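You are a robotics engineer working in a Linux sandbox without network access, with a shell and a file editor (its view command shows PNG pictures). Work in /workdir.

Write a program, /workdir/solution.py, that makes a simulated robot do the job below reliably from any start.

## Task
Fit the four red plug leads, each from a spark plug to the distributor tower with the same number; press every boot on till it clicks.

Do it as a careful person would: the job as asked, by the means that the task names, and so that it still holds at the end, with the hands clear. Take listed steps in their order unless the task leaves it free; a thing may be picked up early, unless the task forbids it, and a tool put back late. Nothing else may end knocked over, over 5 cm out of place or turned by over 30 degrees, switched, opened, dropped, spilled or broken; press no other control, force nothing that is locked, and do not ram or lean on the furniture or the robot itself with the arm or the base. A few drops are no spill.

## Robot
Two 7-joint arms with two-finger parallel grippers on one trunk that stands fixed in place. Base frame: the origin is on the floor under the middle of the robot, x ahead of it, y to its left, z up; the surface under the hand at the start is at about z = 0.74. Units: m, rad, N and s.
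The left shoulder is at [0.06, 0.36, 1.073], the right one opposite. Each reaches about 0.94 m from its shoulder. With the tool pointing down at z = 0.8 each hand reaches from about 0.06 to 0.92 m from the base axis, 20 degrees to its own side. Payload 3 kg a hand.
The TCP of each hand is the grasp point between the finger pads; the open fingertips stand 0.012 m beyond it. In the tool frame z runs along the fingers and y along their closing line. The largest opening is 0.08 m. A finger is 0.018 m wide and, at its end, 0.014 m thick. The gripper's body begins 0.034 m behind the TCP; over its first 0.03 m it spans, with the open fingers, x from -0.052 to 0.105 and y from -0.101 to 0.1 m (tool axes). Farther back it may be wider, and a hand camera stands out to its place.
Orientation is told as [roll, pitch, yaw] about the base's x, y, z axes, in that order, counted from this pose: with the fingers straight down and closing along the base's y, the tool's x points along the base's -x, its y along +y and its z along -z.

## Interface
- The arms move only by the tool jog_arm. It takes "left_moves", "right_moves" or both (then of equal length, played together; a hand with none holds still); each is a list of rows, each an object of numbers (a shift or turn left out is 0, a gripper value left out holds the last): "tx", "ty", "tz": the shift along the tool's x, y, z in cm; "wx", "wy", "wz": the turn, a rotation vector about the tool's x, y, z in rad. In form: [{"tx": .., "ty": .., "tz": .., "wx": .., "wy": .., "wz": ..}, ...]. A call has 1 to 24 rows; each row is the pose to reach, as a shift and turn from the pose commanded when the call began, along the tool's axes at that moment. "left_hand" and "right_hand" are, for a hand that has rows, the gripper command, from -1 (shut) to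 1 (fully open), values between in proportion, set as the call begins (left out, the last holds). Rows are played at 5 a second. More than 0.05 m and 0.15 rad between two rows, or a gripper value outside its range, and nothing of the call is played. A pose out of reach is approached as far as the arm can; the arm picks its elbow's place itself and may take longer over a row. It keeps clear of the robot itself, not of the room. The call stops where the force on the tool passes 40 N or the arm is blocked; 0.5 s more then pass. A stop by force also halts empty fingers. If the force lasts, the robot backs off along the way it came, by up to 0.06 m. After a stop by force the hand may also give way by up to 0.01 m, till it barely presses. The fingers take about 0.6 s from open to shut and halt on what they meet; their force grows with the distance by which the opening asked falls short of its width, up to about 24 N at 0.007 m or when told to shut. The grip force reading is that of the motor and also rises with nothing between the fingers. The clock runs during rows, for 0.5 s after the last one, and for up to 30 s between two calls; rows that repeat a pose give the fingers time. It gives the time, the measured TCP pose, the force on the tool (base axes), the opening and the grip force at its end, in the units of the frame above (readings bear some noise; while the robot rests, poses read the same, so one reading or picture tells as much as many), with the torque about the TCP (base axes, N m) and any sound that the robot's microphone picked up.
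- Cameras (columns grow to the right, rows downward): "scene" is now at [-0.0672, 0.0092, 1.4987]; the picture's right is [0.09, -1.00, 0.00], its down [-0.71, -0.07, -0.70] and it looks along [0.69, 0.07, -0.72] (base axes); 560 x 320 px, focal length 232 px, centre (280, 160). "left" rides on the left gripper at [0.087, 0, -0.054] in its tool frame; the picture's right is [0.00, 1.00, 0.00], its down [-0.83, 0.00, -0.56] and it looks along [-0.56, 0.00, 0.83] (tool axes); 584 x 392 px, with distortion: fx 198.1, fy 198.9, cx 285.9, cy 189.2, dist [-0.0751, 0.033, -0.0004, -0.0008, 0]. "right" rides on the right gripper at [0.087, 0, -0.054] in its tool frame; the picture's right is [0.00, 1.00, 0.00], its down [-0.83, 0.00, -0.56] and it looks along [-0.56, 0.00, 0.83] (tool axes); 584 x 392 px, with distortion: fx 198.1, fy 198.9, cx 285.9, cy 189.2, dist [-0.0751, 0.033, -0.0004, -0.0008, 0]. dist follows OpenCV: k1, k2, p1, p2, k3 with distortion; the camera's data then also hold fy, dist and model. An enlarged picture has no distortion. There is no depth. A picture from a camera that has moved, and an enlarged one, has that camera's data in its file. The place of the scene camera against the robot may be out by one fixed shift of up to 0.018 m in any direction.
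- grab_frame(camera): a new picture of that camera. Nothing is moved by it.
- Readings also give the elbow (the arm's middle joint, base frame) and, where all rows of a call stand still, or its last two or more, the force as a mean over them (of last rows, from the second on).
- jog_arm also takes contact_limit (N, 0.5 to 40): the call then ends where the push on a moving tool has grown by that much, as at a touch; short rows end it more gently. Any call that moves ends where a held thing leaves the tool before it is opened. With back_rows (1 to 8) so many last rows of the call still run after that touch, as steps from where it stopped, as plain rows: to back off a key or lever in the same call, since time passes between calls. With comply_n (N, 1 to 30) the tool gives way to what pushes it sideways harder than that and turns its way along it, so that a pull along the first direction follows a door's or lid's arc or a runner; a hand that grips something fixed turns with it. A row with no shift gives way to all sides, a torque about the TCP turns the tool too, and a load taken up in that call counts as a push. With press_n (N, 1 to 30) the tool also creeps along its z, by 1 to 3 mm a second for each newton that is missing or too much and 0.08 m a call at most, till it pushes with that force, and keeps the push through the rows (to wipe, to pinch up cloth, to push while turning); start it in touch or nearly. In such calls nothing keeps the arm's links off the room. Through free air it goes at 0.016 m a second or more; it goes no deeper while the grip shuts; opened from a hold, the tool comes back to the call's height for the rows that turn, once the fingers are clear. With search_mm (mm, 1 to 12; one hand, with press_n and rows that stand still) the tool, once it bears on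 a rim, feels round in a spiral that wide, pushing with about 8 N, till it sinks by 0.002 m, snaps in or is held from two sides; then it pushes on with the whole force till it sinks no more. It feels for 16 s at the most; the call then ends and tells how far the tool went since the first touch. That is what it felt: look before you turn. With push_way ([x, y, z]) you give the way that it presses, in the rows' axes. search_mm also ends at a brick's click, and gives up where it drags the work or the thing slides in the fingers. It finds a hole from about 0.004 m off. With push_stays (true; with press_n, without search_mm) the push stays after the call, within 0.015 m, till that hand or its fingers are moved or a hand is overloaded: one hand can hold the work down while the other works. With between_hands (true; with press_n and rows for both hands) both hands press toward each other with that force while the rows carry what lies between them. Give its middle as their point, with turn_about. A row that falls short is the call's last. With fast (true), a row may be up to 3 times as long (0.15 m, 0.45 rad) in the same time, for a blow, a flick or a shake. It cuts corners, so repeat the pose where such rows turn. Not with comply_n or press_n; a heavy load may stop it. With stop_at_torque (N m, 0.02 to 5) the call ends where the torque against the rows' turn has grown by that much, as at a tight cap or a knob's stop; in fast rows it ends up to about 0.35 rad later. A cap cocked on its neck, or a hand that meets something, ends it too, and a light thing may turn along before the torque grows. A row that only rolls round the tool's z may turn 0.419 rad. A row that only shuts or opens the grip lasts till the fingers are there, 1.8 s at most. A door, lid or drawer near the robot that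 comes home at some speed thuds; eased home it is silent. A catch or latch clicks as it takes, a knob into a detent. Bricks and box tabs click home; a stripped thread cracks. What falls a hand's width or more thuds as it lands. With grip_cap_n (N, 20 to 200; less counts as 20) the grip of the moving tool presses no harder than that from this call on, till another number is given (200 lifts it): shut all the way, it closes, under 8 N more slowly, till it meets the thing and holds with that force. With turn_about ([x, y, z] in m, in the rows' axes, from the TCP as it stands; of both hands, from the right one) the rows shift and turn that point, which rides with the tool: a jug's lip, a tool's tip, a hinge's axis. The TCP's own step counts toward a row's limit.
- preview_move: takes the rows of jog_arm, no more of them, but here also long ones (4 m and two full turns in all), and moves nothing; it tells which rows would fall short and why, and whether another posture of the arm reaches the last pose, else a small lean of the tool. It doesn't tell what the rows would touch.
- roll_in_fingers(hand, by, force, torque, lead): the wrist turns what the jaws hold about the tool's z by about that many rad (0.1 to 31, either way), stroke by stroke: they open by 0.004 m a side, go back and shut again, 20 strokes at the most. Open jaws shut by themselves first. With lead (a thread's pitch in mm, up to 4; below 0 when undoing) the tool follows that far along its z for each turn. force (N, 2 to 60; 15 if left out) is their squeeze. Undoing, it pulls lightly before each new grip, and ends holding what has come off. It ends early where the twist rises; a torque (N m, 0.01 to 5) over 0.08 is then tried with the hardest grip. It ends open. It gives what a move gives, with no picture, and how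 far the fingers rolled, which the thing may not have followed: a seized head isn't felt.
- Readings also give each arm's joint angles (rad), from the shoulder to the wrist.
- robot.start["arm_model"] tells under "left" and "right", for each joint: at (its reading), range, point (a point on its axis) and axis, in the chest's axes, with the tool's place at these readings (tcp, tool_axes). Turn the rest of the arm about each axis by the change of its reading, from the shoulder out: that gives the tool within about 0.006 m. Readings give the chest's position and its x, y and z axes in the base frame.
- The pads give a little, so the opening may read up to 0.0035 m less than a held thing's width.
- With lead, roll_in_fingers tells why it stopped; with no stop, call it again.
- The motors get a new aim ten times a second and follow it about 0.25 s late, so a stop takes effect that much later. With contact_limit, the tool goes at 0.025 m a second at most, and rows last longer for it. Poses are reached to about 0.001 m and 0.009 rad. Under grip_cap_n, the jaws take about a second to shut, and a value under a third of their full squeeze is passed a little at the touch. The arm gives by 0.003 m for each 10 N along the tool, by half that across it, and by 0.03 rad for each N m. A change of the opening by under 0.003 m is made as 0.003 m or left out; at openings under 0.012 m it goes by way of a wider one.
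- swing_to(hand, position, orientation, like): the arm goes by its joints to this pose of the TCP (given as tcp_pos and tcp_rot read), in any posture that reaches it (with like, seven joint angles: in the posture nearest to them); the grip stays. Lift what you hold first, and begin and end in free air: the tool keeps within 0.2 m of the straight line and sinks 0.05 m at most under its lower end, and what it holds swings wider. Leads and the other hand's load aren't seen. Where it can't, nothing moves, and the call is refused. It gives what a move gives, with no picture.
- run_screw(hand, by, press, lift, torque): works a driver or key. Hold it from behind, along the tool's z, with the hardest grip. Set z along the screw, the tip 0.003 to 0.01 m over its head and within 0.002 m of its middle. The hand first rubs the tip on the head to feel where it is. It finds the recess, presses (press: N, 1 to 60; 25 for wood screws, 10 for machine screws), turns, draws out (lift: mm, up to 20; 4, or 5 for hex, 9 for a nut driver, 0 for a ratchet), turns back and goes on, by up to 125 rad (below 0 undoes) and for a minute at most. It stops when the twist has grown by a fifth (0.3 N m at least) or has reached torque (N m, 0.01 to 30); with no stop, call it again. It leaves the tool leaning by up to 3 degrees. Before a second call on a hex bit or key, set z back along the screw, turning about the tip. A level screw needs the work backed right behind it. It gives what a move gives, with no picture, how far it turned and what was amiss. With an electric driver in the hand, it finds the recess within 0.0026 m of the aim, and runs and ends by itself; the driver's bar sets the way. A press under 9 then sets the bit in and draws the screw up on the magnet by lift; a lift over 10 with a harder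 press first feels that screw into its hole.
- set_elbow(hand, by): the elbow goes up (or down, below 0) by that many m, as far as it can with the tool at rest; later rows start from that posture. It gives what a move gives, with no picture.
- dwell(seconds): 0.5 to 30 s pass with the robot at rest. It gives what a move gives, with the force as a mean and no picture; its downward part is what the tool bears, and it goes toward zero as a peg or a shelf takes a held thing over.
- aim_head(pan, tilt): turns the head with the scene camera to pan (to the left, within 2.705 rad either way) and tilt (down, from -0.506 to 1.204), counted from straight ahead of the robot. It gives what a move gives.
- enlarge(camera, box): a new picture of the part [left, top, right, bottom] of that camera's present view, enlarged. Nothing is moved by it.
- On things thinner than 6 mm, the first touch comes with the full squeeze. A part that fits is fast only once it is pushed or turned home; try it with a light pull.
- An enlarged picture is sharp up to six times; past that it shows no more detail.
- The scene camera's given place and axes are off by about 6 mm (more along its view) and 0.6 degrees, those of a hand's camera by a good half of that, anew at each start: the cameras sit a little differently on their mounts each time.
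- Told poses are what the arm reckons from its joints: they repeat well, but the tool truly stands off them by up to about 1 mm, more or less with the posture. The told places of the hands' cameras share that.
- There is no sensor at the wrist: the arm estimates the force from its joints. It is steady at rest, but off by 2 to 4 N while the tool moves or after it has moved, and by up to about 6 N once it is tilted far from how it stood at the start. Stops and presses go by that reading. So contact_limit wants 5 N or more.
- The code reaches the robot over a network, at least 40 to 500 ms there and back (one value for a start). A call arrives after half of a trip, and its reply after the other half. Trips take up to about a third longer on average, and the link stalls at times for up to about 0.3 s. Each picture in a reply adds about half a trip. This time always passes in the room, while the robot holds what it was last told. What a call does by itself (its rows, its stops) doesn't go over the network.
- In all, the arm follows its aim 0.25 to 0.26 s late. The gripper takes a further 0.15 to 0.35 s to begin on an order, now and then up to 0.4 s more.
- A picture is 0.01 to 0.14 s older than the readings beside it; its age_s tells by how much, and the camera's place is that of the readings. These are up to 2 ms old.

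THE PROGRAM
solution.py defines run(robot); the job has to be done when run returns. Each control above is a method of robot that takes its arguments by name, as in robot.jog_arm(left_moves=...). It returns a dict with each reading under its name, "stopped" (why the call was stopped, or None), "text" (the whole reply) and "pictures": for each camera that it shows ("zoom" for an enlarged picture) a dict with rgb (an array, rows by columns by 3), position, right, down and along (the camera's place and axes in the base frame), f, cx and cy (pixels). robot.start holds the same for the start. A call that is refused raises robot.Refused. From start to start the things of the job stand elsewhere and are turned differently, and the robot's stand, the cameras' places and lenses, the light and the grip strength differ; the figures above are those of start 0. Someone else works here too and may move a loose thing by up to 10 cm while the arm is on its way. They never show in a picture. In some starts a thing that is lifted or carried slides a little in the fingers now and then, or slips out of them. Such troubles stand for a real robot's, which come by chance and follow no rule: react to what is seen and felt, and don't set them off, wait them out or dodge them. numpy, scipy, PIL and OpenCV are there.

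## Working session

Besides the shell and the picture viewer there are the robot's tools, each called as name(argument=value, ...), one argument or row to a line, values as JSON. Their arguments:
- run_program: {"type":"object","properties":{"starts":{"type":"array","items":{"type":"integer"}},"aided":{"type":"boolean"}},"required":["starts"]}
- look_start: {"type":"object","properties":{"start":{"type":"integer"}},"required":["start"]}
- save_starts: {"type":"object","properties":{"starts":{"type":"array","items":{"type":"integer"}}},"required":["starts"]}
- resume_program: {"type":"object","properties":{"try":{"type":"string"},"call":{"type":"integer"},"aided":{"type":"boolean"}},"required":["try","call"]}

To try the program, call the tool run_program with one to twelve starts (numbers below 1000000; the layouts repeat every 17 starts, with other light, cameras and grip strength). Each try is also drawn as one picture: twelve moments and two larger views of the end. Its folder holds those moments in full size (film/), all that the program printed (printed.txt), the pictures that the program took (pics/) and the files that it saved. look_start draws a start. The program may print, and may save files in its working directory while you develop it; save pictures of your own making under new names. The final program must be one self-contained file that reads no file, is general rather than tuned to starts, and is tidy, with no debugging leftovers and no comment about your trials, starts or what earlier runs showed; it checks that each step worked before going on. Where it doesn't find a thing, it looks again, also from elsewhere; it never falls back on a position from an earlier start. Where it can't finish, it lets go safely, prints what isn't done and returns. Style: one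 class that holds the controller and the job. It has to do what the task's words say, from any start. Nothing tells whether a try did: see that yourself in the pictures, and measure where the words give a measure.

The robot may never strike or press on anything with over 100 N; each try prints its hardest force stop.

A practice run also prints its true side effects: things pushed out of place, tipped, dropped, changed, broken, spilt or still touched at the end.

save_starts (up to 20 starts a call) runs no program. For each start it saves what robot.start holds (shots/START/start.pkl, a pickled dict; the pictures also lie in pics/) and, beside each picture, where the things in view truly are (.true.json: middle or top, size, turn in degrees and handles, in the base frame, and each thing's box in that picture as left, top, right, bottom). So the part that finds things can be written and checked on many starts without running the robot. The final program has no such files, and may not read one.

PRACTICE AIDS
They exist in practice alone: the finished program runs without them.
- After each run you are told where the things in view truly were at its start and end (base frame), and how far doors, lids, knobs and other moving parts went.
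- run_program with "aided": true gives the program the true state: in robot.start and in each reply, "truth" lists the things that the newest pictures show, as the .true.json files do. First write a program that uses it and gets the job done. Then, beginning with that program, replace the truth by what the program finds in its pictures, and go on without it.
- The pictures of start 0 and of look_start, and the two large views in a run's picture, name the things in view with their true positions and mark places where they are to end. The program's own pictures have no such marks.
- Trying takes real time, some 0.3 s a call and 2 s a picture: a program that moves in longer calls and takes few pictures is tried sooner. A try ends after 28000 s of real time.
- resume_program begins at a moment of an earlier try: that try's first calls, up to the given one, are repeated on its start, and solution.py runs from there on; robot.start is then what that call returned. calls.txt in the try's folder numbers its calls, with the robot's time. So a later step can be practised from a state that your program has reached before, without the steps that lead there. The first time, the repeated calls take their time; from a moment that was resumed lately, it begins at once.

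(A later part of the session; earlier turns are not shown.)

View /workdir/v/a.png

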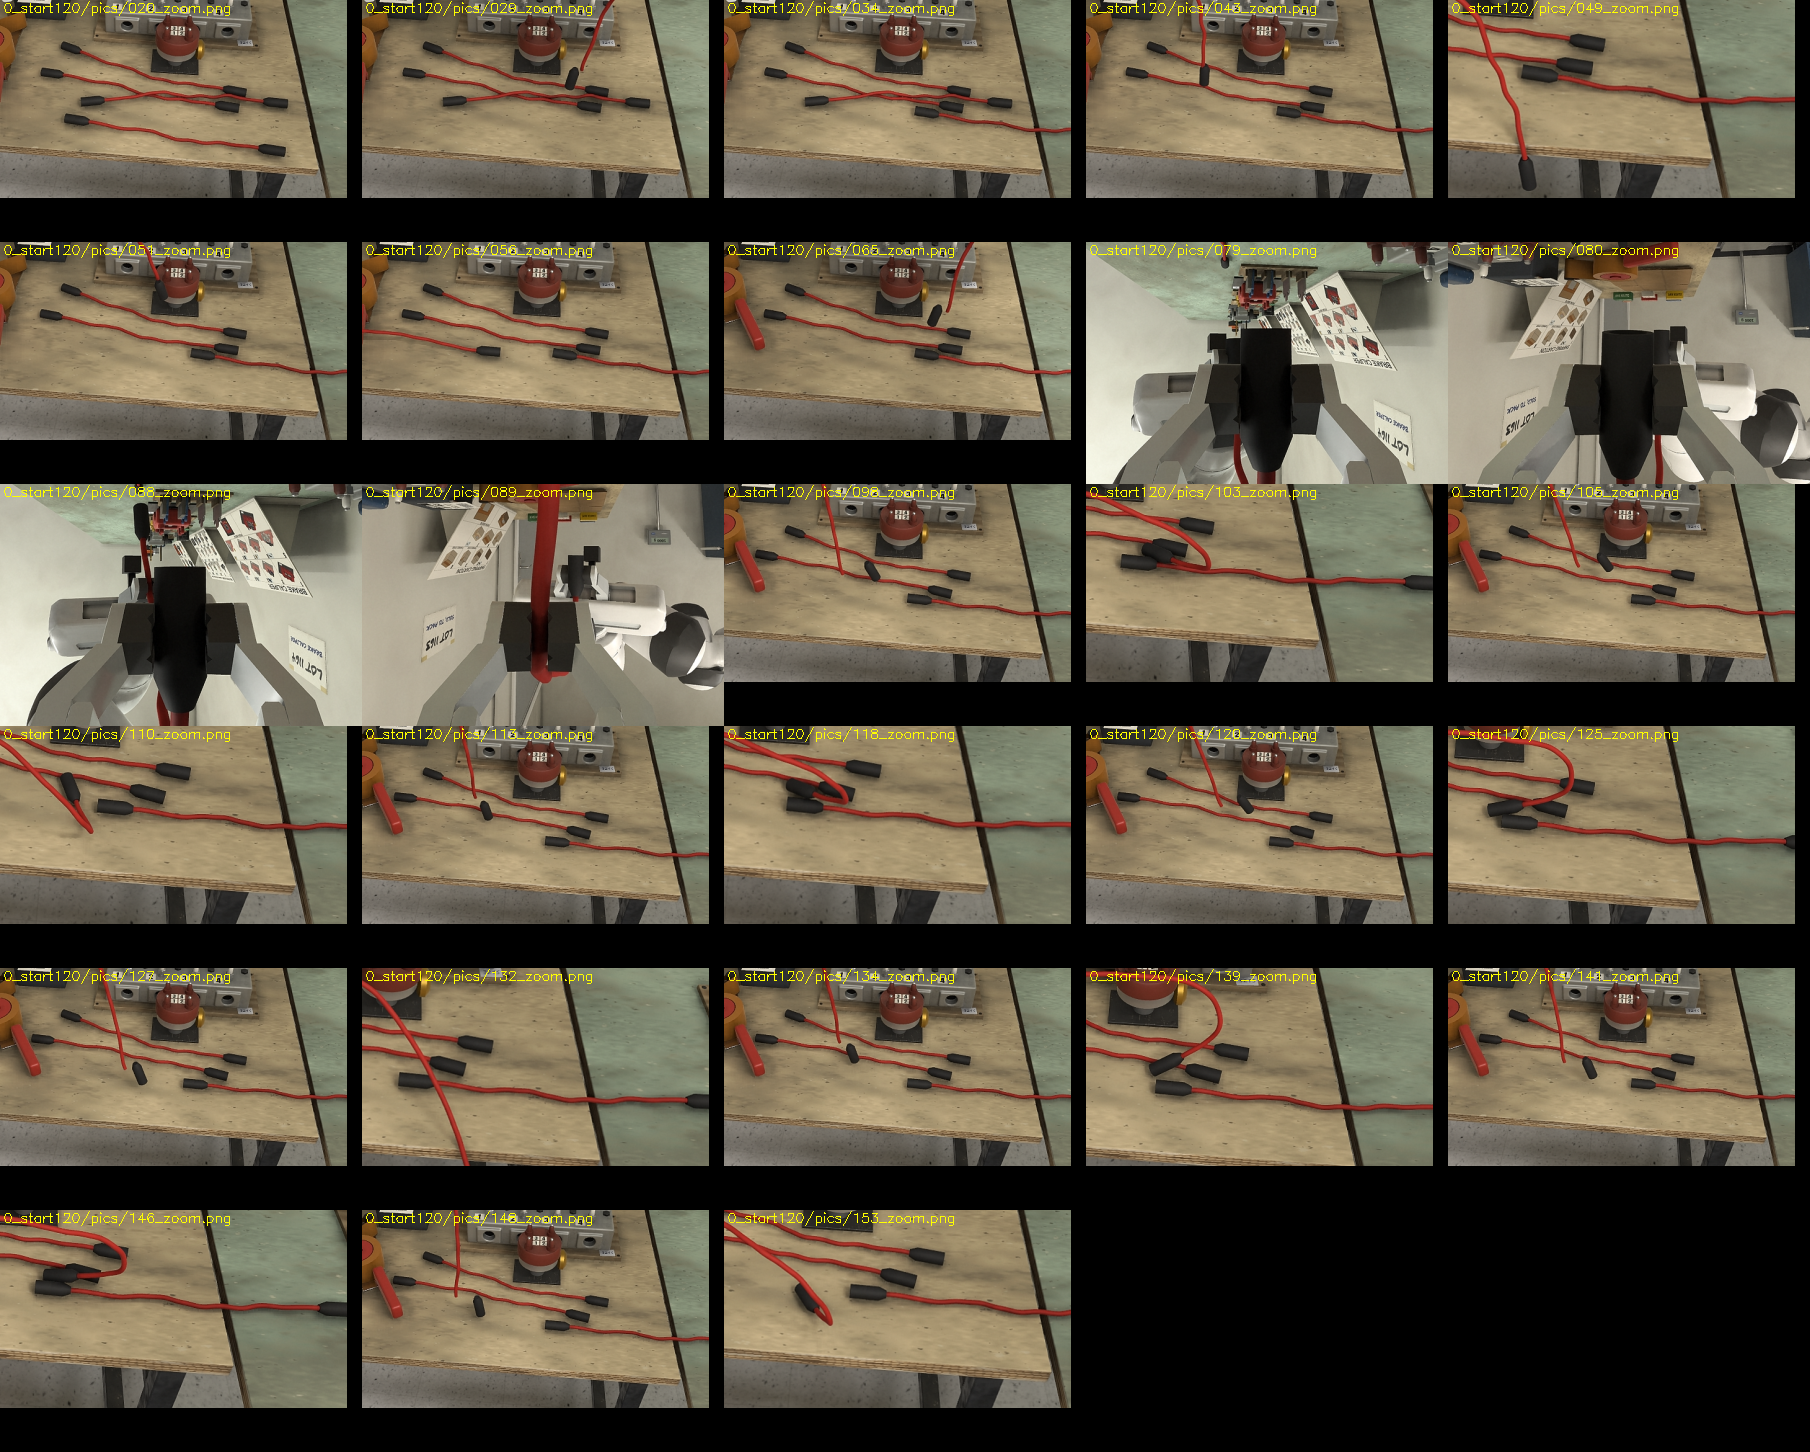

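```bash
cd /workdir && ls && wc -l src/*.py && cat build.py && cat src/head.py
```

```text
ba.py
base.py
build.py
devlib.py
exp
geo.py
kin.py
lg.sh
lib.py
mont.py
pics
pk.py
rect.py
runs
shots
sm.sh
solution.py
src
src_011
src_018
start0
swivel.py
t1.py
t2.py
t3.py
t4.py
t5.py
t_glyph.py
t_hold.py
t_hold2.py
t_lab.py
t_land.py
t_ov.py
t_park.py
t_plan.py
t_reach.py
t_sl.py
t_sl2.py
t_survey.py
t_tri.py
v
zm.py
   61 src/dev.py
   63 src/head.py
  578 src/job.py
  388 src/vision.py
 1090 total
# usage: build.py final | build.py dev [stop_after] [state.pkl|-] [experiment.py]
import sys
s=open('src/head.py').read().rstrip('\n')+'\n\n\n'+open('src/vision.py').read().rstrip('\n')+'\n'+open('src/job.py').read()
if sys.argv[1]!='final':
    s+=f"\nSTOP_AFTER={int(sys.argv[2]) if len(sys.argv)>2 else 0}\nRESUME={open(sys.argv[3],'rb').read() if len(sys.argv)>3 and sys.argv[3]!='-' else None!r}\n"+open('src/dev.py').read()
    if len(sys.argv)>4: s+=open(sys.argv[4]).read()
open('solution.py','w').write(s); compile(s,'solution.py','exec')
"""Fits four plug leads, each between a spark plug and the distributor tower with its number."""

from types import SimpleNamespace as Item

import cv2
import numpy as np
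from scipy.optimize import linear_sum_assignment
from scipy.spatial.transform import Rotation

UP = np.array([0.0, 0.0, 1.0])
HANDS = {"left": 1, "right": -1}                # the side of each hand along the base's y
OTHER = {"left": "right", "right": "left"}
TOOL_DOWN = np.diag([-1.0, 1.0, -1.0])          # the tool's axes at orientation [0, 0, 0]
ELBOW_OUT = [-1.3, 0.9, 1.5, 2.1, -0.9, 1.2, -0.8]  # a posture of either arm with its elbow out
SHOULDER = np.array([0.06, 0.36])               # of the left arm, seen from above
BENCH = 0.74
ARM_STIFFNESS = 2800                            # N/m
MOST_STEPS, MOST_SETBACKS = 80, 8               # in all, and in a row

# A lead. A boot's profile lists (distance from its mouth, radius); its spans are the stretches in sight.
BOOT_RADIUS, BOOT_LENGTH, CORD_RADIUS = 0.0095, 0.048, 0.0035
BOOT = Item(profile=np.array([[0, BOOT_RADIUS], [0.038, BOOT_RADIUS], [BOOT_LENGTH, 0.0055]]),
            spans=[(0.001, 0.037), (0.04, 0.047)])
HELD_BOOT = Item(**{**vars(BOOT), "spans": [(0.001, 0.012), (0.04, 0.047)]})
GRIP_STATION = 0.025                            # the fingers hold a boot this far behind its mouth
LEAN = 45                                       # and lean this many degrees toward its cord
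RELEASE = 0.027                                 # the opening at which they leave it
# The held boot's way (beside, above, dip) that stands the free one on a spot. It dips little
# till the cord is taut, since a slack arch of cord would flop over sideways.
LANDING = ((0.15, 0.335, 15), (0.315, 0.2, 15), (0.335, 0.16, 35))
LANDING_REACH = 0.78                            # from the holding arm's shoulder to the spot

# The engine, from the middle of the labels on the distributor cap; x points toward the plugs.
CAP_HEIGHT = 0.0935
CAP_TOP = BENCH + CAP_HEIGHT
CAP_LABEL, PLUG_LABEL = 0.0132, 0.022
CORNERS = np.array([[1, 1], [1, -1], [-1, 1], [-1, -1]])
CAP_CELLS = 0.0075 * CORNERS
TOWERS = np.column_stack([0.023 * CORNERS, np.full(4, 0.0264)])
PLUGS = np.array([[0.102, y, 0.0192] for y in (0.114, 0.038, -0.038, -0.114)])
POSTS = np.vstack([PLUGS, TOWERS])
LABEL_CONTRAST = 0.12
PLUG_LABELS = PLUGS + [-0.008, 0.024, -0.0367]
SEAT_DEPTH = 0.02                               # a seated boot's mouth lies this far under the tip

# The numbers 1 to 4 as 9 rows of 6 ink shades.
GLYPHS = ("003850 049950 014950 003950 003950 003950 003950 003950 002950",
          "069960 397794 593395 131494 001880 007820 069200 299542 499994",
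          "069860 397793 241494 002891 002891 120494 592394 496793 169950",
          "007991 029992 058792 085592 192592 491692 697995 355895 000581")

# The gripper without its fingers, as boxes (least and greatest corner) in the tool's frame.
HAND_BOXES = np.array([[[-0.02, -0.103, -0.05], [0.022, 0.103, -0.035]],
                       [[-0.022, -0.103, -0.104], [0.032, 0.103, -0.05]],
                       [[-0.052, -0.017, -0.085], [-0.02, 0.017, -0.047]],
                       [[0.072, -0.013, -0.083], [0.105, 0.013, -0.05]],
                       [[0.028, -0.008, -0.1], [0.08, 0.008, -0.07]],
                       [[-0.055, -0.055, -0.3], [0.055, 0.055, -0.104]]])
FINGER_BOXES = np.array([[[-0.009, 0, -0.004], [0.009, 0.014, 0.012]],
                         [[-0.01, 0, -0.02], [0.01, 0.02, -0.004]],
                         [[-0.011, 0, -0.035], [0.011, 0.026, -0.02]]])
```

```bash
cd /workdir && cat src/job.py
```

```text
# ---------------------------------------------------------------- the job

class LeadFitter:
    """Finds the engine, then takes each lead with both hands and presses its boots on.

    Posts 0 to 3 are the spark plugs and 4 to 7 the towers.
    """

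    def __init__(self, robot):
        self.robot, self.now = robot, robot.start
        self.mounts = {camera: picture(data) for camera, data in robot.start["pictures"].items()}
        for hand in HANDS:
            place, axes = self.pose(hand)
            mount = self.mounts[hand]
            mount.origin, mount.axes = (mount.origin - place) @ axes, axes.T @ mount.axes
        self.errors = {camera: np.zeros(6) for camera in self.mounts}
        self.joint_ranges = {hand: np.array(robot.start["arm_model"][hand]["range"]) for hand in HANDS}
        self.centre, self.heading = np.array([0.65, 0, CAP_TOP]), 0.0
        self.pairs = {}                         # number: (plug, tower)
        self.holds = {}                         # hand: the boot that it holds, in the tool's frame
        self.seated = {}                        # post: the hand and the tool's pose that fitted it
        self.missed = []                        # places where a grasp or a landing came to nothing
        self.popped = False                     # a fitted boot was heard to come off

    # ------------------------------------------------------------ moving

    def pose(self, hand):
        turned = Rotation.from_euler("xyz", self.now[hand + "_tcp_rot"]).as_matrix()
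        return np.array(self.now[hand + "_tcp_pos"]), turned @ TOOL_DOWN

    def has_boot(self, hand):
        return 0.015 < self.now[hand + "_gripper_width"] < 0.0215

    def is_empty(self, hand):
        return self.now[hand + "_gripper_width"] < 0.003

    def rows(self, paths):
        """One list of poses for each hand, as the robot takes them."""
        moves = {}
        for hand, poses in paths.items():
            start, axes = self.pose(hand)
            steps = [np.r_[100 * (place - start) @ axes, Rotation.from_matrix(axes.T @ goal).as_rotvec()]
                     for place, goal in poses]
            moves[hand + "_moves"] = [dict(zip(("tx", "ty", "tz", "wx", "wy", "wz"), step.tolist())) for step in steps]
        return moves

    def jog(self, paths, openings=None, **options):
        grips = {hand + "_hand": opening / 0.04 - 1 for hand, opening in (openings or {}).items()}
        self.now = self.robot.jog_arm(**self.rows(paths), **grips, **options)
        self.popped |= self.heard("pop")

    def heard(self, sound):
        return any("heard" in line and sound in line for line in self.now["text"].splitlines())

    def can_reach(self, paths):
        return "fall short" not in self.robot.preview_move(**self.rows(paths))["text"]

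    def move(self, paths, pace=0.04, openings=None, **options):
        """Takes the hands through their waypoints together, and tells whether they arrived."""
        rows = {hand: [self.pose(hand)] for hand in paths}
        for goals in zip(*paths.values()):
            legs = [(row, *row[-1], place - row[-1][0], Rotation.from_matrix(axes @ row[-1][1].T).as_rotvec())
                    for row, (place, axes) in zip(rows.values(), goals)]
            count = 1 + int(max(max(np.linalg.norm(shift) / pace, np.linalg.norm(swing) / min(4 * pace, 0.13))
                                for *_, shift, swing in legs))
            for row, place, axes, shift, swing in legs:
                row += [(place + part * shift, turn(part * swing) @ axes) for part in np.arange(1, count + 1) / count]
        for first in range(1, len(row), 24):
            batch = {hand: poses[first:first + 24] for hand, poses in rows.items()}
            self.jog(batch, openings, **options)
            if self.now["stopped"] or not all(self.is_at(hand, poses[-1], 0.02) for hand, poses in batch.items()):
                return False
        return True

    def is_at(self, hand, pose, within):
        place, axes = self.pose(hand)
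        return max(np.linalg.norm(place - pose[0]), Rotation.from_matrix(axes.T @ pose[1]).magnitude() / 5) < within

    def travel(self, paths, **options):
        """A move through free air, which has to arrive with all that the hands hold."""
        starts = {hand: [self.pose(hand)] for hand in paths}
        arrived = self.move(paths, **options)
        if any(map(self.is_empty, self.holds)):
            raise RuntimeError("a boot has slipped from the fingers")
        if self.now["stopped"]:
            raise RuntimeError(self.now["stopped"])
        if not arrived:
            self.move(starts, pace=0.025)
            for hand in paths:
                self.relax(hand)
            raise RuntimeError("a pose is out of reach")

    def relax(self, hand):
        """Swings an arm that has wound itself up into its usual posture, high over the engine."""
        angles = np.array(self.now[hand + "_joint angles"])
        margin = np.abs(self.joint_ranges[hand] - angles[:, None]).min()
        if margin < 0.1 or angles[1] < 0.05 or HANDS[hand] * self.now[hand + "_elbow"][1] < 0.48:
            place, axes = self.pose(hand)
            if abs(self.offset_of(place)[1]) < 0.25:
                self.move({hand: [(np.r_[place[:2], max(place[2], CAP_TOP + 0.24)], axes)]})
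            self.now = self.robot.swing_to(hand=hand, position=self.now[hand + "_tcp_pos"],
                                           orientation=self.now[hand + "_tcp_rot"], like=ELBOW_OUT)

    def set_fingers(self, hand, opening):
        self.jog({hand: [self.pose(hand)] * 2}, {hand: opening})

    def let_go(self, hand):
        """Opens a little and draws the fingers back off the boot."""
        self.holds.pop(hand, None)
        self.set_fingers(hand, RELEASE)
        pose = self.pose(hand)
        self.move({hand: [shifted(pose, -0.04 * pose[1][:, 2])]}, pace=0.02)

    def park(self, *hands):
        """Raises those of the hands that are empty and takes them aside, out of the scene camera's way."""
        paths = {}
        for hand in hands:
            side, (place, axes) = HANDS[hand], self.pose(hand)
            goal = self.at([-0.06, 0.32 * side, 0.15]), tool_frame(-UP, self.toward(100 * side), 85)
            if hand not in self.holds and not self.is_at(hand, goal, 0.02):
                paths[hand] = [(place + max(0, 0.7 * (goal[0][2] - place[2])) * UP, axes), goal]
        if paths:
            self.travel(paths)
        for hand in paths:
            self.relax(hand)

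    # ------------------------------------------------------------ looking

    def look(self, camera, target, half):
        """An enlarged picture that spans `half` metres to either side of the target."""
        view = Item(**vars(self.mounts[camera]))
        if camera in HANDS:
            place, axes = self.pose(camera)
            view.origin, view.axes = place + axes @ view.origin, axes @ view.axes
        view = corrected(view, self.errors[camera])
        size = np.array(view.rgb.shape[1::-1])
        span = size * np.clip(half * view.f / max((target - view.origin) @ view.axes[:, 2], 0.01) / size[0], 1 / 12, 0.5)
        middle = np.clip(project(view, target), span, size - span)
        reply = self.robot.enlarge(camera=camera, box=[round(v) for v in np.r_[middle - span, middle + span].tolist()])
        return corrected(picture(reply["pictures"]["zoom"]), self.errors[camera])

    def viewpoint(self, target, azimuth, lean, distance):
        """The tool's pose at which the hand's camera sees the target clear of the fingers."""
        axes = tool_frame(-UP, self.toward(azimuth), lean)
        return target - axes @ (distance * unit([-0.33, 0, 0.94]) + [0.087, 0, -0.054]), axes

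    # ------------------------------------------------------------ the engine

    def at(self, offset):
        return self.centre + np.asarray(offset) @ turn(np.radians(self.heading) * UP).T

    def offset_of(self, place):
        return (place - self.centre) @ turn(np.radians(self.heading) * UP)

    def toward(self, azimuth):
        return level(self.heading + azimuth)

    def find_engine(self):
        """Finds the engine by its labels in the scene camera, turning the head if need be."""
        for pan, tilt in ((None, None), (0.0, 0.8), (0.4, 0.7), (-0.4, 0.7)):
            if pan is not None:
                self.park(*HANDS)
                self.now = self.robot.aim_head(pan=pan, tilt=tilt)
                self.mounts["scene"] = picture(self.robot.grab_frame(camera="scene")["pictures"]["scene"])
            for guess in find_caps(self.look("scene", self.centre, 0.55)):
                pic = self.look("scene", guess + [0.05, 0, 0], 0.2)
                found = {heading: find_labels(pic, guess, heading, [0], 0.015) for heading in range(-30, 31, 6)}
                heading = max(found, key=lambda h: found[h][1].sum())
                pixels, contrast = found[heading]
                if contrast[0] > LABEL_CONTRAST and np.sum(contrast > LABEL_CONTRAST) >= 4:
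                    self.centre, self.heading = cast(pic, pixels[0], CAP_TOP), float(heading)
                    return Item(camera="scene", pic=pic, pixels=pixels, seen=contrast > LABEL_CONTRAST)
        raise RuntimeError("the engine was not found")

    def sight_engine(self, hand, azimuth, lean):
        """Finds the labels in a hand's picture from this side."""
        target = self.at([0.05, 0, -0.01])
        self.move({hand: [self.viewpoint(target, azimuth, lean, 0.25)]})
        pic = self.look(hand, target, 0.23)
        pixels, contrast = find_labels(pic, self.centre, self.heading, np.arange(-0.016, 0.017, 0.004), 0.06)
        if contrast[0] > LABEL_CONTRAST:
            self.centre = cast(pic, pixels[0], CAP_TOP)
        return Item(camera=hand, pic=pic, pixels=pixels, seen=np.minimum(contrast, contrast[0]) > LABEL_CONTRAST)

    def calibrate(self, sights):
        """Fits the engine's place and the cameras' mounting errors to the labels that were seen."""
        centre, heading = self.centre, self.heading
        labels = np.vstack([np.zeros(3), PLUG_LABELS])

        def residual(x):
            self.centre, self.heading = centre + [x[0], x[1], 0], heading + x[2]
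            self.errors = dict(zip(("scene", *HANDS), x[3:].reshape(3, 6)))
            return np.concatenate([
                (project(corrected(s.pic, self.errors[s.camera]), self.at(labels)) - s.pixels)[s.seen].ravel()
                * np.linalg.norm(s.pic.origin - centre) / s.pic.f / 0.0003 for s in sights])

        spread = np.r_[0.02, 0.02, 5, [0.012] * 3, [0.01] * 3, [0.003, 0.003, 0.007, 0.006, 0.006, 0.006] * 2]
        x = solve(residual, np.zeros(len(spread)), spread, soft=3, rounds=10)
        return np.median(np.abs(residual(x))) < 1.5

    def read_numbers(self, sights):
        """Pairs each plug with the tower of the same number; the pairs with far towers come first."""
        pics = [corrected(s.pic, self.errors[s.camera]) for s in sights if s.camera in HANDS]
        posts = []
        for labels, size in ((PLUG_LABELS, PLUG_LABEL), (np.pad(CAP_CELLS, ((0, 0), (0, 1))), CAP_LABEL)):
            match = np.array([np.max([read_digit(pic, self.at(label), self.heading, size) for pic in pics], 0)
                              for label in labels]).T
            numbers, order = linear_sum_assignment(-match)
            if match[numbers, order].min() < 0.75:
                return False
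            posts.append(order)
        pairs = {number + 1: (int(plug), 4 + int(tower)) for number, (plug, tower) in enumerate(zip(*posts))}
        self.pairs = dict(sorted(pairs.items(), key=lambda p: (-POSTS[p[1][1], 0], abs(POSTS[p[1][0], 1]))))
        return True

    def learn_engine(self):
        sights = [self.find_engine()]
        for views in (((180, 75), (90, 75)), ((195, 80), (75, 70)), ((165, 70), (100, 90))):
            for hand, side in HANDS.items():
                self.park(OTHER[hand])
                sights += [self.sight_engine(hand, side * azimuth, lean) for azimuth, lean in views]
            good = [s.camera for s in sights if s.seen.sum() >= 3]
            if min(map(good.count, HANDS)) >= 2 and self.calibrate(sights) and self.read_numbers(sights):
                return
        raise RuntimeError("the labels on the engine could not be read")

    def obstacles(self, without=None):
        """The engine with its posts and fitted leads, as balls."""
        parts = [balls(np.array([x, -0.145, z]), np.array([x, 0.145, z]), 0.015, 0.012)
                 for x, z in ((0.09, -0.08), (0.09, -0.055), (0.09, -0.0325), (0.11, -0.0325), (0.13, -0.0325),
                              (0.16, -0.02), (0.16, -0.001), (0.18, -0.001))]
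        for spoke in level(np.arange(0, 360, 20)):
            parts.append(balls(0.034 * spoke - 0.01 * UP, 0.034 * spoke - 0.05 * UP, 0.01, 0.012))
        parts.append(np.array([[0, 0, -0.03, 0.03], [0, -0.047, -0.035, 0.017], [0, 0, -0.075, 0.02],
                               [0.166, 0.097, 0.008, 0.019]]))
        for post, tip in enumerate(POSTS):
            if post in self.seated and post != without:
                parts.append(balls(tip - 0.014 * UP, tip + 0.018 * UP, BOOT_RADIUS))
            elif post != without:
                parts.append(balls(tip - 0.02 * UP, tip - 0.005 * UP, 0.005))
        for ends in self.pairs.values():
            if all(post in self.seated for post in ends):
                parts.append(arch(*POSTS[list(ends)]))
        parts = np.vstack(parts)
        return np.column_stack([self.at(parts[:, :3]), parts[:, 3]])

    # ------------------------------------------------------------ taking a lead

    def on_bench(self, places):
        """Which of these places are on the open bench around the engine."""
        x, y, _ = np.abs(self.offset_of(places).T)
        ahead = self.offset_of(places)[:, 0]
        return (y < 0.45) & (x < 0.35) & ((ahead < 0.05) | (y > 0.19)) & (np.maximum(x, y) > 0.055)

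    def survey(self, pic):
        """The loose boots in a picture, and the red cords as balls."""
        boots = [laid_flat(refine_resting([pic], boot, 0.0003, 3, 0.003))
                 for boot in spot_boots(pic, [0], self.on_bench)]
        grid = plan_grid(self.at([-0.1, 0, CORD_RADIUS - CAP_HEIGHT]), self.heading, (0.22, 0.44), 0.004).reshape(-1, 3)
        pixels = project(pic, grid)
        cords = grid[(redness(sample(pic.smooth, pixels)) > 0.33) & in_view(pic, pixels) & self.on_bench(grid)]
        return [b for b in boots if b.share > 0.55], np.column_stack([cords, np.full(len(cords), 0.002)])

    def survey_bench(self):
        return self.survey(self.look("scene", self.at([-0.11, 0, -CAP_HEIGHT]), 0.36))

    def search_bench(self):
        """Looks for loose boots from one place after another, till there are some."""
        self.park(*HANDS)
        boots, cords = self.survey_bench()
        for hand, side in HANDS.items():
            for x, y in ((-0.1, 0.3), (0.1, 0.3)):
                if not boots:
                    target = self.at([x, side * y, -CAP_HEIGHT])
< truncated lines 277-305 >
... (0.005, 0.003, 0.0015, 0)]}, pace=0.005, contact_limit=9)
        if np.linalg.norm(self.pose(hand)[0] - pose[0]) < 0.003:
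            self.set_fingers(hand, 0)
            if self.has_boot(hand):
                self.holds[hand] = plain_hold(lean)
                return
            self.set_fingers(hand, opening)
        self.missed.append(boot.mouth)
        self.move({hand: [shifted(pose, 0.05 * way)]})
        raise RuntimeError("the fingers did not get the boot")

    def take_boot(self):
        """Takes one boot of a loose lead from the bench."""
        choice = self.choose_grasp(*self.search_bench())
        if choice is None:
            raise RuntimeError("no loose lead is to be seen within reach")
        hand, boot = choice.hand, choice.boot
        pose = holding_pose(plain_hold(choice.lean), boot.mouth, boot.out, UP)
        outside = 0.06 * self.toward(90 * HANDS[hand]) + 0.13 * UP
        self.travel({hand: [shifted(pose, outside), shifted(pose, 0.05 * UP)]}, openings={hand: 0.06})
        seen = refine_resting([self.look(hand, boot.mouth - GRIP_STATION * boot.out, 0.1)], boot, 0.0007, 6, 0.004)
        if seen.share < 0.6:
            self.missed.append(boot.mouth)
            raise RuntimeError("the boot is no longer where it was seen")
        self.grasp(hand, laid_flat(seen), choice.lean, choice.opening, UP)

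    def hanging_pose(self, hand, mouth, dip):
        """The tool's pose at which the held boot's mouth is here and dips toward the hand's own side."""
        return holding_pose(self.holds[hand], mouth, slanted(self.heading + 90 * HANDS[hand], dip), UP)

    def choose_landing(self, side, boots, cords):
        """A free spot in front of the engine, across from the hand on this side, to stand a boot on."""
        outward, engine = self.toward(90 * side), self.obstacles()
        loose = np.vstack([np.empty((0, 4))] + [boot_balls(boot) for boot in boots])

        def worth(spot):
            x, y, _ = self.offset_of(spot)
            track = np.linspace(spot - 0.045 * outward, spot + 0.025 * outward, 6)[:, None, :2]
            return (np.linalg.norm(loose[:, :2] - track, axis=-1).min(initial=0.06)
                    + np.linalg.norm(cords[:, :2] - track, axis=-1).min(initial=0.025)
                    + 2 * min(0.04, clearance(catching_pose(spot, outward), 0.06, engine))
                    - 5 * max(0, np.linalg.norm(spot[:2] - SHOULDER * [1, side]) - LANDING_REACH)
                    - 0.02 * sum(np.linalg.norm(spot - place) < 0.03 for place in self.missed)
                    - 0.1 * abs(x + 0.14) - 0.05 * abs(y + 0.18 * side))

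        return max((self.at([x, -y * side, -CAP_HEIGHT]) for x in np.arange(-0.19, -0.095, 0.01)
                    for y in np.arange(0.02, 0.21, 0.02)), key=worth)

    def take_far_boot(self, holder):
        """Draws the lead clear, stands its free boot on the bench and takes that with the other hand."""
        hand, side, start = OTHER[holder], HANDS[holder], self.pose(holder)
        self.park(hand)
        stops = [max(self.offset_of(start[0])[0], -0.14), 0.32 * side, 0.27], [-0.14, 0.26 * side, 0.28]
        way = [self.hanging_pose(holder, self.at(stop), LANDING[0][2]) for stop in stops]
        self.travel({holder: [shifted(start, 0.05 * UP)] + way}, pace=0.03)
        outward = self.toward(90 * side)
        lying, cords = self.survey_bench()
        spot = self.choose_landing(side, lying, cords)
        self.missed.append(spot)
        way = [self.hanging_pose(holder, spot + beside * outward + above * UP, dip) for beside, above, dip in LANDING]
        self.travel({holder: way[:1]}, pace=0.025)
        self.now = self.robot.dwell(seconds=4)  # for the lead to stop swinging
        self.travel({holder: way[1:]}, pace=0.03)
        scene = self.look("scene", spot + 0.02 * UP, 0.2)
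        boot = self.find_slanted([scene], spot, outward, lying)
        self.travel({hand: [shifted(catching_pose(boot.mouth, outward), 0.06 * UP)]}, openings={hand: 0.06})
        boot = self.find_slanted([self.look(hand, boot.mouth + 0.015 * UP, 0.09), scene], boot.mouth, outward, lying)
        pose = holding_pose(plain_hold(LEAN), boot.mouth, boot.out, UP)
        self.grasp(hand, boot, LEAN, 0.042, -pose[1][:, 2])

    def find_slanted(self, pics, spot, outward, lying):
        """The boot near the spot that stands on its rim, on the bench or a cord, with room for a hand."""
        def near(places):
            return np.linalg.norm(places - spot, axis=1) < 0.13 / len(pics)

        def can_be_taken(boot):
            pose = holding_pose(plain_hold(LEAN), boot.mouth, boot.out, UP)
            return (boot.share > 0.7 and 18 < dip_of(boot.out) < 68 and across(boot.out, UP) @ outward < -0.7
                    and all(np.linalg.norm(boot.mouth - other.mouth) > 0.015 for other in lying)
                    and clearance(pose, 0.06, self.obstacles()) > 0.015)

        boots = [refine_resting(pics, guess, 0.0015, 12, 0.004) for floor in (BENCH, BENCH + 2 * CORD_RADIUS)[:len(pics)]
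                 for pic in pics for guess in spot_boots(pic, [25, 40, 55, 70], near, floor)]
        best = max(filter(can_be_taken, boots), key=lambda boot: boot.share, default=None)
        if best is None:
            raise RuntimeError("the free boot of the lead does not stand as it should")
        return best

    def lay_down(self, hand):
        """Lays this hand's boot on the bench in front of the engine; the other hand keeps its own."""
        paths = {}
        for holder, hold in self.holds.items():
            y, height, dip = (0.2, 0.03, min(20, lean_of(hold))) if holder == hand else (0.17, 0.05, LEAN)
            goal = self.hanging_pose(holder, self.at([-0.15, y * HANDS[holder], height - CAP_HEIGHT]), dip)
            paths[holder] = [(np.r_[place[:2], CAP_TOP + 0.11], axes) for place, axes in (self.pose(holder), goal)] + [goal]
        self.travel(paths, pace=0.025)
        self.let_go(hand)

    # ------------------------------------------------------------ fitting a lead

    def measure_hold(self, hand):
        """Sees how the boot now sits in the fingers, and tells whether it can be pressed on like that."""
        (place, axes), hold = self.pose(hand), self.holds[hand]
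        pic = self.look(hand, place + axes @ (hold.mouth - 0.012 * hold.out), 0.065)
        pic.origin, pic.axes = (pic.origin - place) @ axes, axes.T @ pic.axes
        fits = [refine_held(pic, hold, slide) for slide in (0, 0.005, -0.005, 0.01, -0.01)]
        self.holds[hand] = max(fits, key=lambda fit: fit.share)
        self.holds[hand].share *= self.has_boot(hand)
        return fit_to_press(self.holds[hand])

    def seat_pose(self, hold, post, azimuth, height=-SEAT_DEPTH):
        """The tool's pose at which the boot's mouth is this high over the post's tip."""
        return holding_pose(hold, self.at(POSTS[post]) + height * UP, -UP, self.toward(azimuth))

    def waiting_pose(self, hand, post, azimuth):
        pose = self.seat_pose(self.holds[hand], post, azimuth, 0.04)
        return shifted(pose, 0.06 * self.toward(azimuth))

    def choose_azimuth(self, hand, post):
        """The side from which this hand has the most room at the post, of those that its arm can reach."""
        engine = self.obstacles(without=post)

        def worth(azimuth):
            pose = self.seat_pose(plain_hold(LEAN), post, azimuth)
            room = min(clearance(shifted(pose, lift * UP), RELEASE, engine) for lift in (0, 0.03))
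            return min(room, 0.007) - 0.00008 * abs(abs(azimuth) - 100)

        azimuths = sorted((HANDS[hand] * azimuth for azimuth in range(80, 211, 5)), key=worth, reverse=True)
        if abs(azimuths[0]) > 150:              # a low elbow keeps the wrist off its stops as the hand comes round
            self.now = self.robot.set_elbow(hand=hand, by=min(-0.01, 1.09 - self.now[hand + "_elbow"][2]))
        for azimuth in azimuths[:8]:
            if self.can_reach({hand: [self.waiting_pose(hand, post, azimuth), self.seat_pose(self.holds[hand], post, azimuth)]}):
                return azimuth
        self.holds[hand].share = 0
        raise RuntimeError("a post is out of reach")

    def press_on(self, hand, post, azimuth):
        """Sets the boot over the post and presses it down till it clicks."""
        engine = self.obstacles(without=post)
        self.travel({hand: [self.seat_pose(self.holds[hand], post, azimuth, 0.015)]}, pace=0.02)
        for sideways, backward in ((0, 0), (0, 0.002), (0, -0.002), (0.002, 0), (-0.002, 0)):
            if not self.measure_hold(hand):
                return False
            hold, aside = self.holds[hand], sideways * self.toward(azimuth + 90) + backward * self.toward(azimuth)
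            over, entered, seat = (shifted(self.seat_pose(hold, post, azimuth, height), aside)
                                   for height in (0.004, -0.009, -SEAT_DEPTH))
            if clearance(seat, 2 * BOOT_RADIUS, engine) < -0.003:
                seat = shifted(self.seat_pose(righted(hold), post, azimuth), aside)
            self.travel({hand: [over]}, pace=0.008)
            self.move({hand: [entered]}, pace=0.004, contact_limit=12)
            if self.pose(hand)[0][2] < entered[0][2] + 0.0035 and self.push_home(hand, entered, seat):
                self.seated[post] = hand, self.pose(hand)
                return True
            self.move({hand: [shifted(self.pose(hand), 0.025 * UP)]}, pace=0.008)
        return False

    def push_home(self, hand, entered, seat):
        """Pushes an entered boot down till it has clicked, then eases off."""
        place, axes = self.pose(hand)
        goal = np.r_[(place + seat[0] - entered[0])[:2], seat[0][2] - 0.004], seat[1] @ entered[1].T @ axes
        for _ in range(5):
            self.move({hand: [goal]}, pace=0.003)
            clicked, force = self.heard("snap"), self.now[hand + "_contact_force"][2]
            if clicked or self.now["stopped"] or force > 30:
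                break
            goal = shifted(self.pose(hand), -0.002 * UP)
        self.move({hand: [shifted(self.pose(hand), force / ARM_STIFFNESS * UP)]})
        return clicked

    def fit_lead(self, plug, tower):
        """With a boot in each hand: presses one onto the plug and then the other onto the tower."""
        first = "left" if POSTS[plug, 1] > 0 else "right"
        self.travel({hand: [shifted(self.pose(hand), 0.04 * UP),
                            holding_pose(self.holds[hand], self.at([-0.15, 0.11 * side, 0.09]), -UP, self.toward(100 * side))]
                     for hand, side in HANDS.items()}, pace=0.03)
        if not all(map(self.measure_hold, HANDS)):
            raise RuntimeError("a boot sits badly in the fingers")
        tasks = {hand: (post, self.choose_azimuth(hand, post)) for hand, post in ((first, plug), (OTHER[first], tower))}
        self.travel({hand: [self.waiting_pose(hand, *task)] for hand, task in tasks.items()}, pace=0.03)
        for hand, (post, azimuth) in tasks.items():
            if not self.press_on(hand, post, azimuth):
                self.holds[hand].share = 0
                self.travel({hand: [self.waiting_pose(hand, post, azimuth)]}, pace=0.02)
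                raise RuntimeError("a boot did not go on")
            self.let_go(hand)
            self.travel({hand: [shifted(self.pose(hand), 0.07 * self.toward(azimuth) + 0.02 * UP)]})
            self.park(hand)
        self.missed = []

    def pull_off(self, post):
        """Takes a fitted boot off again, so that its lead can be taken up anew."""
        hand, pose = self.seated[post]
        back = -pose[1][:, 2]
        self.park(*HANDS)
        self.travel({hand: [shifted(pose, 0.12 * back), shifted(pose, 0.03 * back)]}, openings={hand: 0.032})
        self.move({hand: [pose]}, pace=0.008, contact_limit=12)
        self.set_fingers(hand, 0)
        self.move({hand: [shifted(pose, 0.04 * UP)]}, pace=0.008)
        if not (self.popped or self.has_boot(hand)):
            self.let_go(hand)
            raise RuntimeError("a boot did not come off")
        del self.seated[post]
        self.holds[hand], self.popped = plain_hold(LEAN), False
        self.travel({hand: [shifted(pose, 0.04 * UP + 0.06 * back)]})

    def find_bare_post(self):
        """Counts the fitted post that looks the least black as the one whose boot has come off."""
        self.park(*HANDS)
        pic = self.look("scene", self.at([0.05, 0, 0]), 0.16)

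        def brightness(post):
            shank = self.at(POSTS[post]) - np.linspace(0.002, 0.012, 6)[:, None] * UP
            return np.median(sample(pic.smooth, project(pic, shank)).max(1))

        del self.seated[max(self.seated, key=brightness)]
        self.popped = False

    # ------------------------------------------------------------ the whole

    def is_fitted(self, number):
        return number in self.pairs and all(post in self.seated for post in self.pairs[number])

    def advance(self):
        """Does the next thing that the first unfinished lead needs."""
        self.holds = {hand: hold for hand, hold in self.holds.items() if not self.is_empty(hand)}
        ends = next(ends for number, ends in self.pairs.items() if not self.is_fitted(number))
        fitted = [post for post in ends if post in self.seated]
        askew = [hand for hand, hold in self.holds.items() if not fit_to_press(hold)]
        if fitted:
            self.pull_off(fitted[0])
        elif not self.holds:
            self.take_boot()
        elif len(self.holds) == 1:
            self.take_far_boot(*self.holds)
        elif askew:
            self.lay_down(askew[0])
        else:
            self.fit_lead(*ends)

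    def work(self):
        self.learn_engine()
        setbacks = 0
        for _ in range(MOST_STEPS):
            setbacks = 0 if self.attempt(self.advance) else setbacks + 1
            if self.popped and self.seated and not self.holds:
                self.attempt(self.find_bare_post)
            if setbacks == MOST_SETBACKS or all(map(self.is_fitted, self.pairs)):
                return

    def clear_hands(self):
        """Lays down what the hands still hold, unless it hangs on a post, and parks them."""
        for hand in list(self.holds):
            if len(self.seated) % 2 or not self.attempt(self.lay_down, hand):
                self.let_go(hand)
        self.park(*HANDS)

    def attempt(self, step, *arguments):
        """Does a step, and tells whether it went through."""
        try:
            step(*arguments)
            return True
        except (RuntimeError, self.robot.Refused) as trouble:
            print(f"Setback: {trouble}.")
            return False

    def run(self):
        self.attempt(self.work)
        self.attempt(self.clear_hands)
        left = [number for number in (1, 2, 3, 4) if not self.is_fitted(number)]
        print(f"Not fitted: leads {left}." if left else "All four leads are fitted.")


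def run(robot):
    LeadFitter(robot).run()
```

```bash
cd /workdir && sed -n 270,310p src/job.py && cat src/dev.py && cat exp/inject.py && cat sm.sh lg.sh pk.py
```

```text
        """Looks for loose boots from one place after another, till there are some."""
        self.park(*HANDS)
        boots, cords = self.survey_bench()
        for hand, side in HANDS.items():
            for x, y in ((-0.1, 0.3), (0.1, 0.3)):
                if not boots:
                    target = self.at([x, side * y, -CAP_HEIGHT])
                    self.move({hand: [self.viewpoint(target, side * 120, 80, 0.35)]})
                    boots, cords = self.survey(self.look(hand, target, 0.3))
            self.park(hand)
        return boots, cords

    def choose_grasp(self, boots, cords):
        """The boot, lean and opening that leave the hand the most room; those in front are preferred."""
        engine, options = self.obstacles(), []
        for boot in boots:
            loose = np.vstack([cords] + [boot_balls(other) for other in boots if other is not boot])
            x, y, _ = self.offset_of(boot.mouth)
            azimuth = wrap(bearing(boot.out) - self.heading)
            hand = "left" if np.sin(np.radians(azimuth)) + 2 * y > 0 else "right"
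            doubt = (0.02 * max(0, 0.9 - boot.share) + 0.01 * x + 0.0001 * max(0, abs(wrap(azimuth - 110 * HANDS[hand])) - 60)
                     + 0.004 * sum(np.linalg.norm(boot.mouth - place) < 0.02 for place in self.missed))
            for lean, cost in ((LEAN, 0), (15, 0.004), (0, 0.0045), (-15, 0.005)):
                pose = holding_pose(plain_hold(lean), boot.mouth, boot.out, UP)
                fixed = min(clearance(shifted(pose, lift * UP), 0.04, engine) for lift in (0, 0.03, 0.06))
                for opening, room in ((0.036, 0.004), (0.031, 0.003), (0.027, 0.002)):
                    gap = min(clearance(pose, opening, loose), room) + 3 * min(fixed - 0.012, 0)
                    options.append(Item(boot=boot, hand=hand, lean=lean, opening=opening, fixed=fixed,
                                        worth=gap - cost - doubt))
        return max((option for option in options if option.fixed > 0.003), key=lambda option: option.worth, default=None)

    def grasp(self, hand, boot, lean, opening, way):
        """Comes to the boot against the direction `way` and shuts the fingers on it."""
        pose = holding_pose(plain_hold(lean), boot.mouth, boot.out, UP)
        self.travel({hand: [shifted(pose, 0.024 * way)]}, pace=0.015, openings={hand: opening})
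        self.move({hand: [shifted(pose, lift * way) for lift in (0.005, 0.003, 0.0015, 0)]}, pace=0.005, contact_limit=9)
        if np.linalg.norm(self.pose(hand)[0] - pose[0]) < 0.003:
            self.set_fingers(hand, 0)
            if self.has_boot(hand):
                self.holds[hand] = plain_hold(lean)
                return


# ================= dev only
import pickle, time, os, traceback
np.set_printoptions(precision=4,suppress=True,linewidth=220)
class Proxy:
    def __init__(s,r): s.r=r; s.start=r.start; s.Refused=r.Refused; s.n=0; s.f=open('log.txt','w')
    def log(s,*a): print(*a,file=s.f,flush=True)
    def __getattr__(s,name):
        def call(**kw):
            s.n+=1
            try: L=getattr(s.r,name)(**kw)
            except s.Refused as e:
                s.log(s.n,name,'REFUSED',e); raise
            if 'truth' in L and name=='enlarge': pickle.dump(L['truth'],open(f'truth{s.n:03d}.pkl','wb'))
            if 'clock' in L and 'left_tcp_pos' in L:
                extra=[l for l in L['text'].split('\n') if not l.startswith(('left_','right_','chest','head pan','clock')) and 'joints allow' not in l]
                for h in HANDS:
                    if h+'_moves' in kw or kw.get('hand')==h:
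                        s.log(s.n,h[0].upper(),L['clock'],len(kw.get(h+'_moves',[])),L[h+'_tcp_pos'],L[h+'_tcp_rot'],'F',L[h+'_contact_force'],'w',L[h+'_gripper_width'],'q',[round(v,1) for v in L[h+'_joint angles']],L['stopped'] or '',extra or '')
            else: s.log(s.n,name,L['text'] if name=='preview_move' else kw)
            return L
        return call
def brief(v):
    if isinstance(v,Item): return '{'+' '.join(f'{k}={brief(x)}' for k,x in vars(v).items() if k not in('pic','rgb','smooth','spine','pixels'))+'}'
    if isinstance(v,(list,tuple)): return '['+' '.join(map(brief,v))+']'
    if isinstance(v,np.ndarray): return str(v) if v.size<8 else f'<{len(v)}>'
    if isinstance(v,(float,np.floating)): return f'{v:.4f}'
    return str(v)
def traced(name,after=None):
    fn=getattr(LeadFitter,name)
    def w(self,*a,**k):
        t=time.process_time()
        try: r=fn(self,*a,**k)
        except Exception as e:
            self.robot.log('  !!',name,repr(e)); raise
        self.robot.log('  ##',name,brief([x for x in a if isinstance(x,(str,int))]),'->',brief(r)[:900],after(self,*a) if after else '',f'cpu {time.process_time()-t:.1f}')
        return r
    setattr(LeadFitter,name,w)
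for n in 'find_engine sight_engine survey choose_grasp choose_landing find_slanted choose_azimuth push_home press_on take_boot take_far_boot fit_lead pull_off lay_down find_bare_post'.split(): traced(n)
traced('calibrate',lambda s,*a:f'{s.centre} {s.heading:.2f} {s.errors}')
traced('read_numbers',lambda s,*a:s.pairs)
traced('measure_hold',lambda s,h:brief(s.holds.get(h))+f' lean {lean_of(s.holds[h]):.1f}')
_adv=LeadFitter.advance
def adv(self):
    pickle.dump({k:v for k,v in vars(self).items() if k not in('robot','now','mounts')}|{'mounts':{c:Item(**{**vars(m),'rgb':np.zeros(m.rgb.shape,np.uint8)[:,:,:0],'smooth':0}) for c,m in self.mounts.items()}},open(f'state{self.robot.n:03d}.pkl','wb'))
    self.robot.log('== advance',list(self.seated),list(self.holds),'at call',self.robot.n)
    if STOP_AFTER and self.robot.n>STOP_AFTER: raise KeyboardInterrupt
    return _adv(self)
LeadFitter.advance=adv
def run(robot):
    p=Proxy(robot)
    try:
        if RESUME:
            job=LeadFitter.__new__(LeadFitter); vars(job).update(pickle.loads(RESUME)); job.robot=p; job.now=robot.start; job.popped=False
            LeadFitter.learn_engine=lambda s:None
            job.joint_ranges={h:np.array([[-2.86234, 2.86234], [-1.72788, 1.72788], [-2.86234, 2.86234], [0.10472, 3.03687], [-2.86234, 2.86234], [-0.57596, 3.12414], [-3.64774, 2.07694]]) for h in HANDS}
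            job.run()
        else: LeadFitter(p).run()
    except KeyboardInterrupt: pass
    except Exception as e: print('CRASH',repr(e)); p.log(traceback.format_exc())

# test only: the fingers are opened and shut again at random moments while they carry a boot
_jog=LeadFitter.jog
def jog(self,paths,openings=None,**o):
    if not hasattr(self,'rng'): self.rng=np.random.default_rng(int(abs(self.robot.start['pictures']['scene']['rgb'].astype(int).sum()))); self.left=3
    for hand in list(self.holds):
        if hand in paths and len(paths[hand])>3 and not o and self.left and self.has_boot(hand) and self.rng.random()<0.07:
            self.left-=1
            import inspect
            self.robot.log('  @@ drop',hand,[f.function for f in inspect.stack()[1:5]],np.round(self.offset_of(self.pose(hand)[0]),3),'seated',list(self.seated))
            _jog(self,{hand:[self.pose(hand)]*3},{hand:0.05}); _jog(self,{hand:[self.pose(hand)]*2},{hand:0})
            self.now['stopped']='injected slip'
            return
    _jog(self,paths,openings,**o)
LeadFitter.jog=jog
#!/bin/bash
# summary of setbacks per run
for d in runs/$1*; do echo "$d: $(grep -c '== advance' $d/log.txt) steps, presses $(grep -c '## push_home' $d/log.txt), laydowns $(grep -c '## lay_down' $d/log.txt), pops $(grep -c 'heard:.*pop' $d/log.txt), thuds $(grep -c 'heard:.*thud' $d/log.txt), minlean $(grep -o 'lean [0-9.-]* cpu' $d/log.txt | awk '{print $2}' | sort -n | head -1)"; grep -E '!! (take_boot|take_far_boot|fit_lead|pull_off|lay_down)' $d/log.txt | cut -c1-130; done
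#!/bin/bash
# lg.sh run pattern before after
grep -v -e enlarge -e '## survey' runs/$1*/log.txt | sed -e "s/\['stops so far[^]]*\]//; s/, 'stops so far[^]]*\]/]/; s/(the readings are from after the stop); the commanded pose is now the measured one//; s/the force on the tool changed by as much.*/CONTACT/" | grep -B${3:-5} -A${4:-2} -E "$2" | cut -c1-${5:-230}
# pk.py run kind [cols scale slice] : montage of the zoom pictures taken just before a logged event
import sys,glob,re
from mont import *
def pics(run,kind):
    out=[]
    for d in sorted(glob.glob('runs/'+run+'*')):
        z=sorted(glob.glob(d+'/pics/*_zoom.png')); L=open(d+'/log.txt').read().split('\n')
        n=sum(' enlarge ' in l for l in L); z=z[len(z)-n:]; k=-1
        for l in L:
            if ' enlarge ' in l: k+=1
            elif re.search(kind,l) and k>=0 and (not out or out[-1]!=z[k]): out.append(z[k])
    return out
if __name__=='__main__':
    f=pics(sys.argv[1],sys.argv[2])
    if len(sys.argv)>5: f=eval('f['+sys.argv[5]+']')
    print(len(f)); mont(f,'v/a.png',int(sys.argv[3]),float(sys.argv[4]))
```

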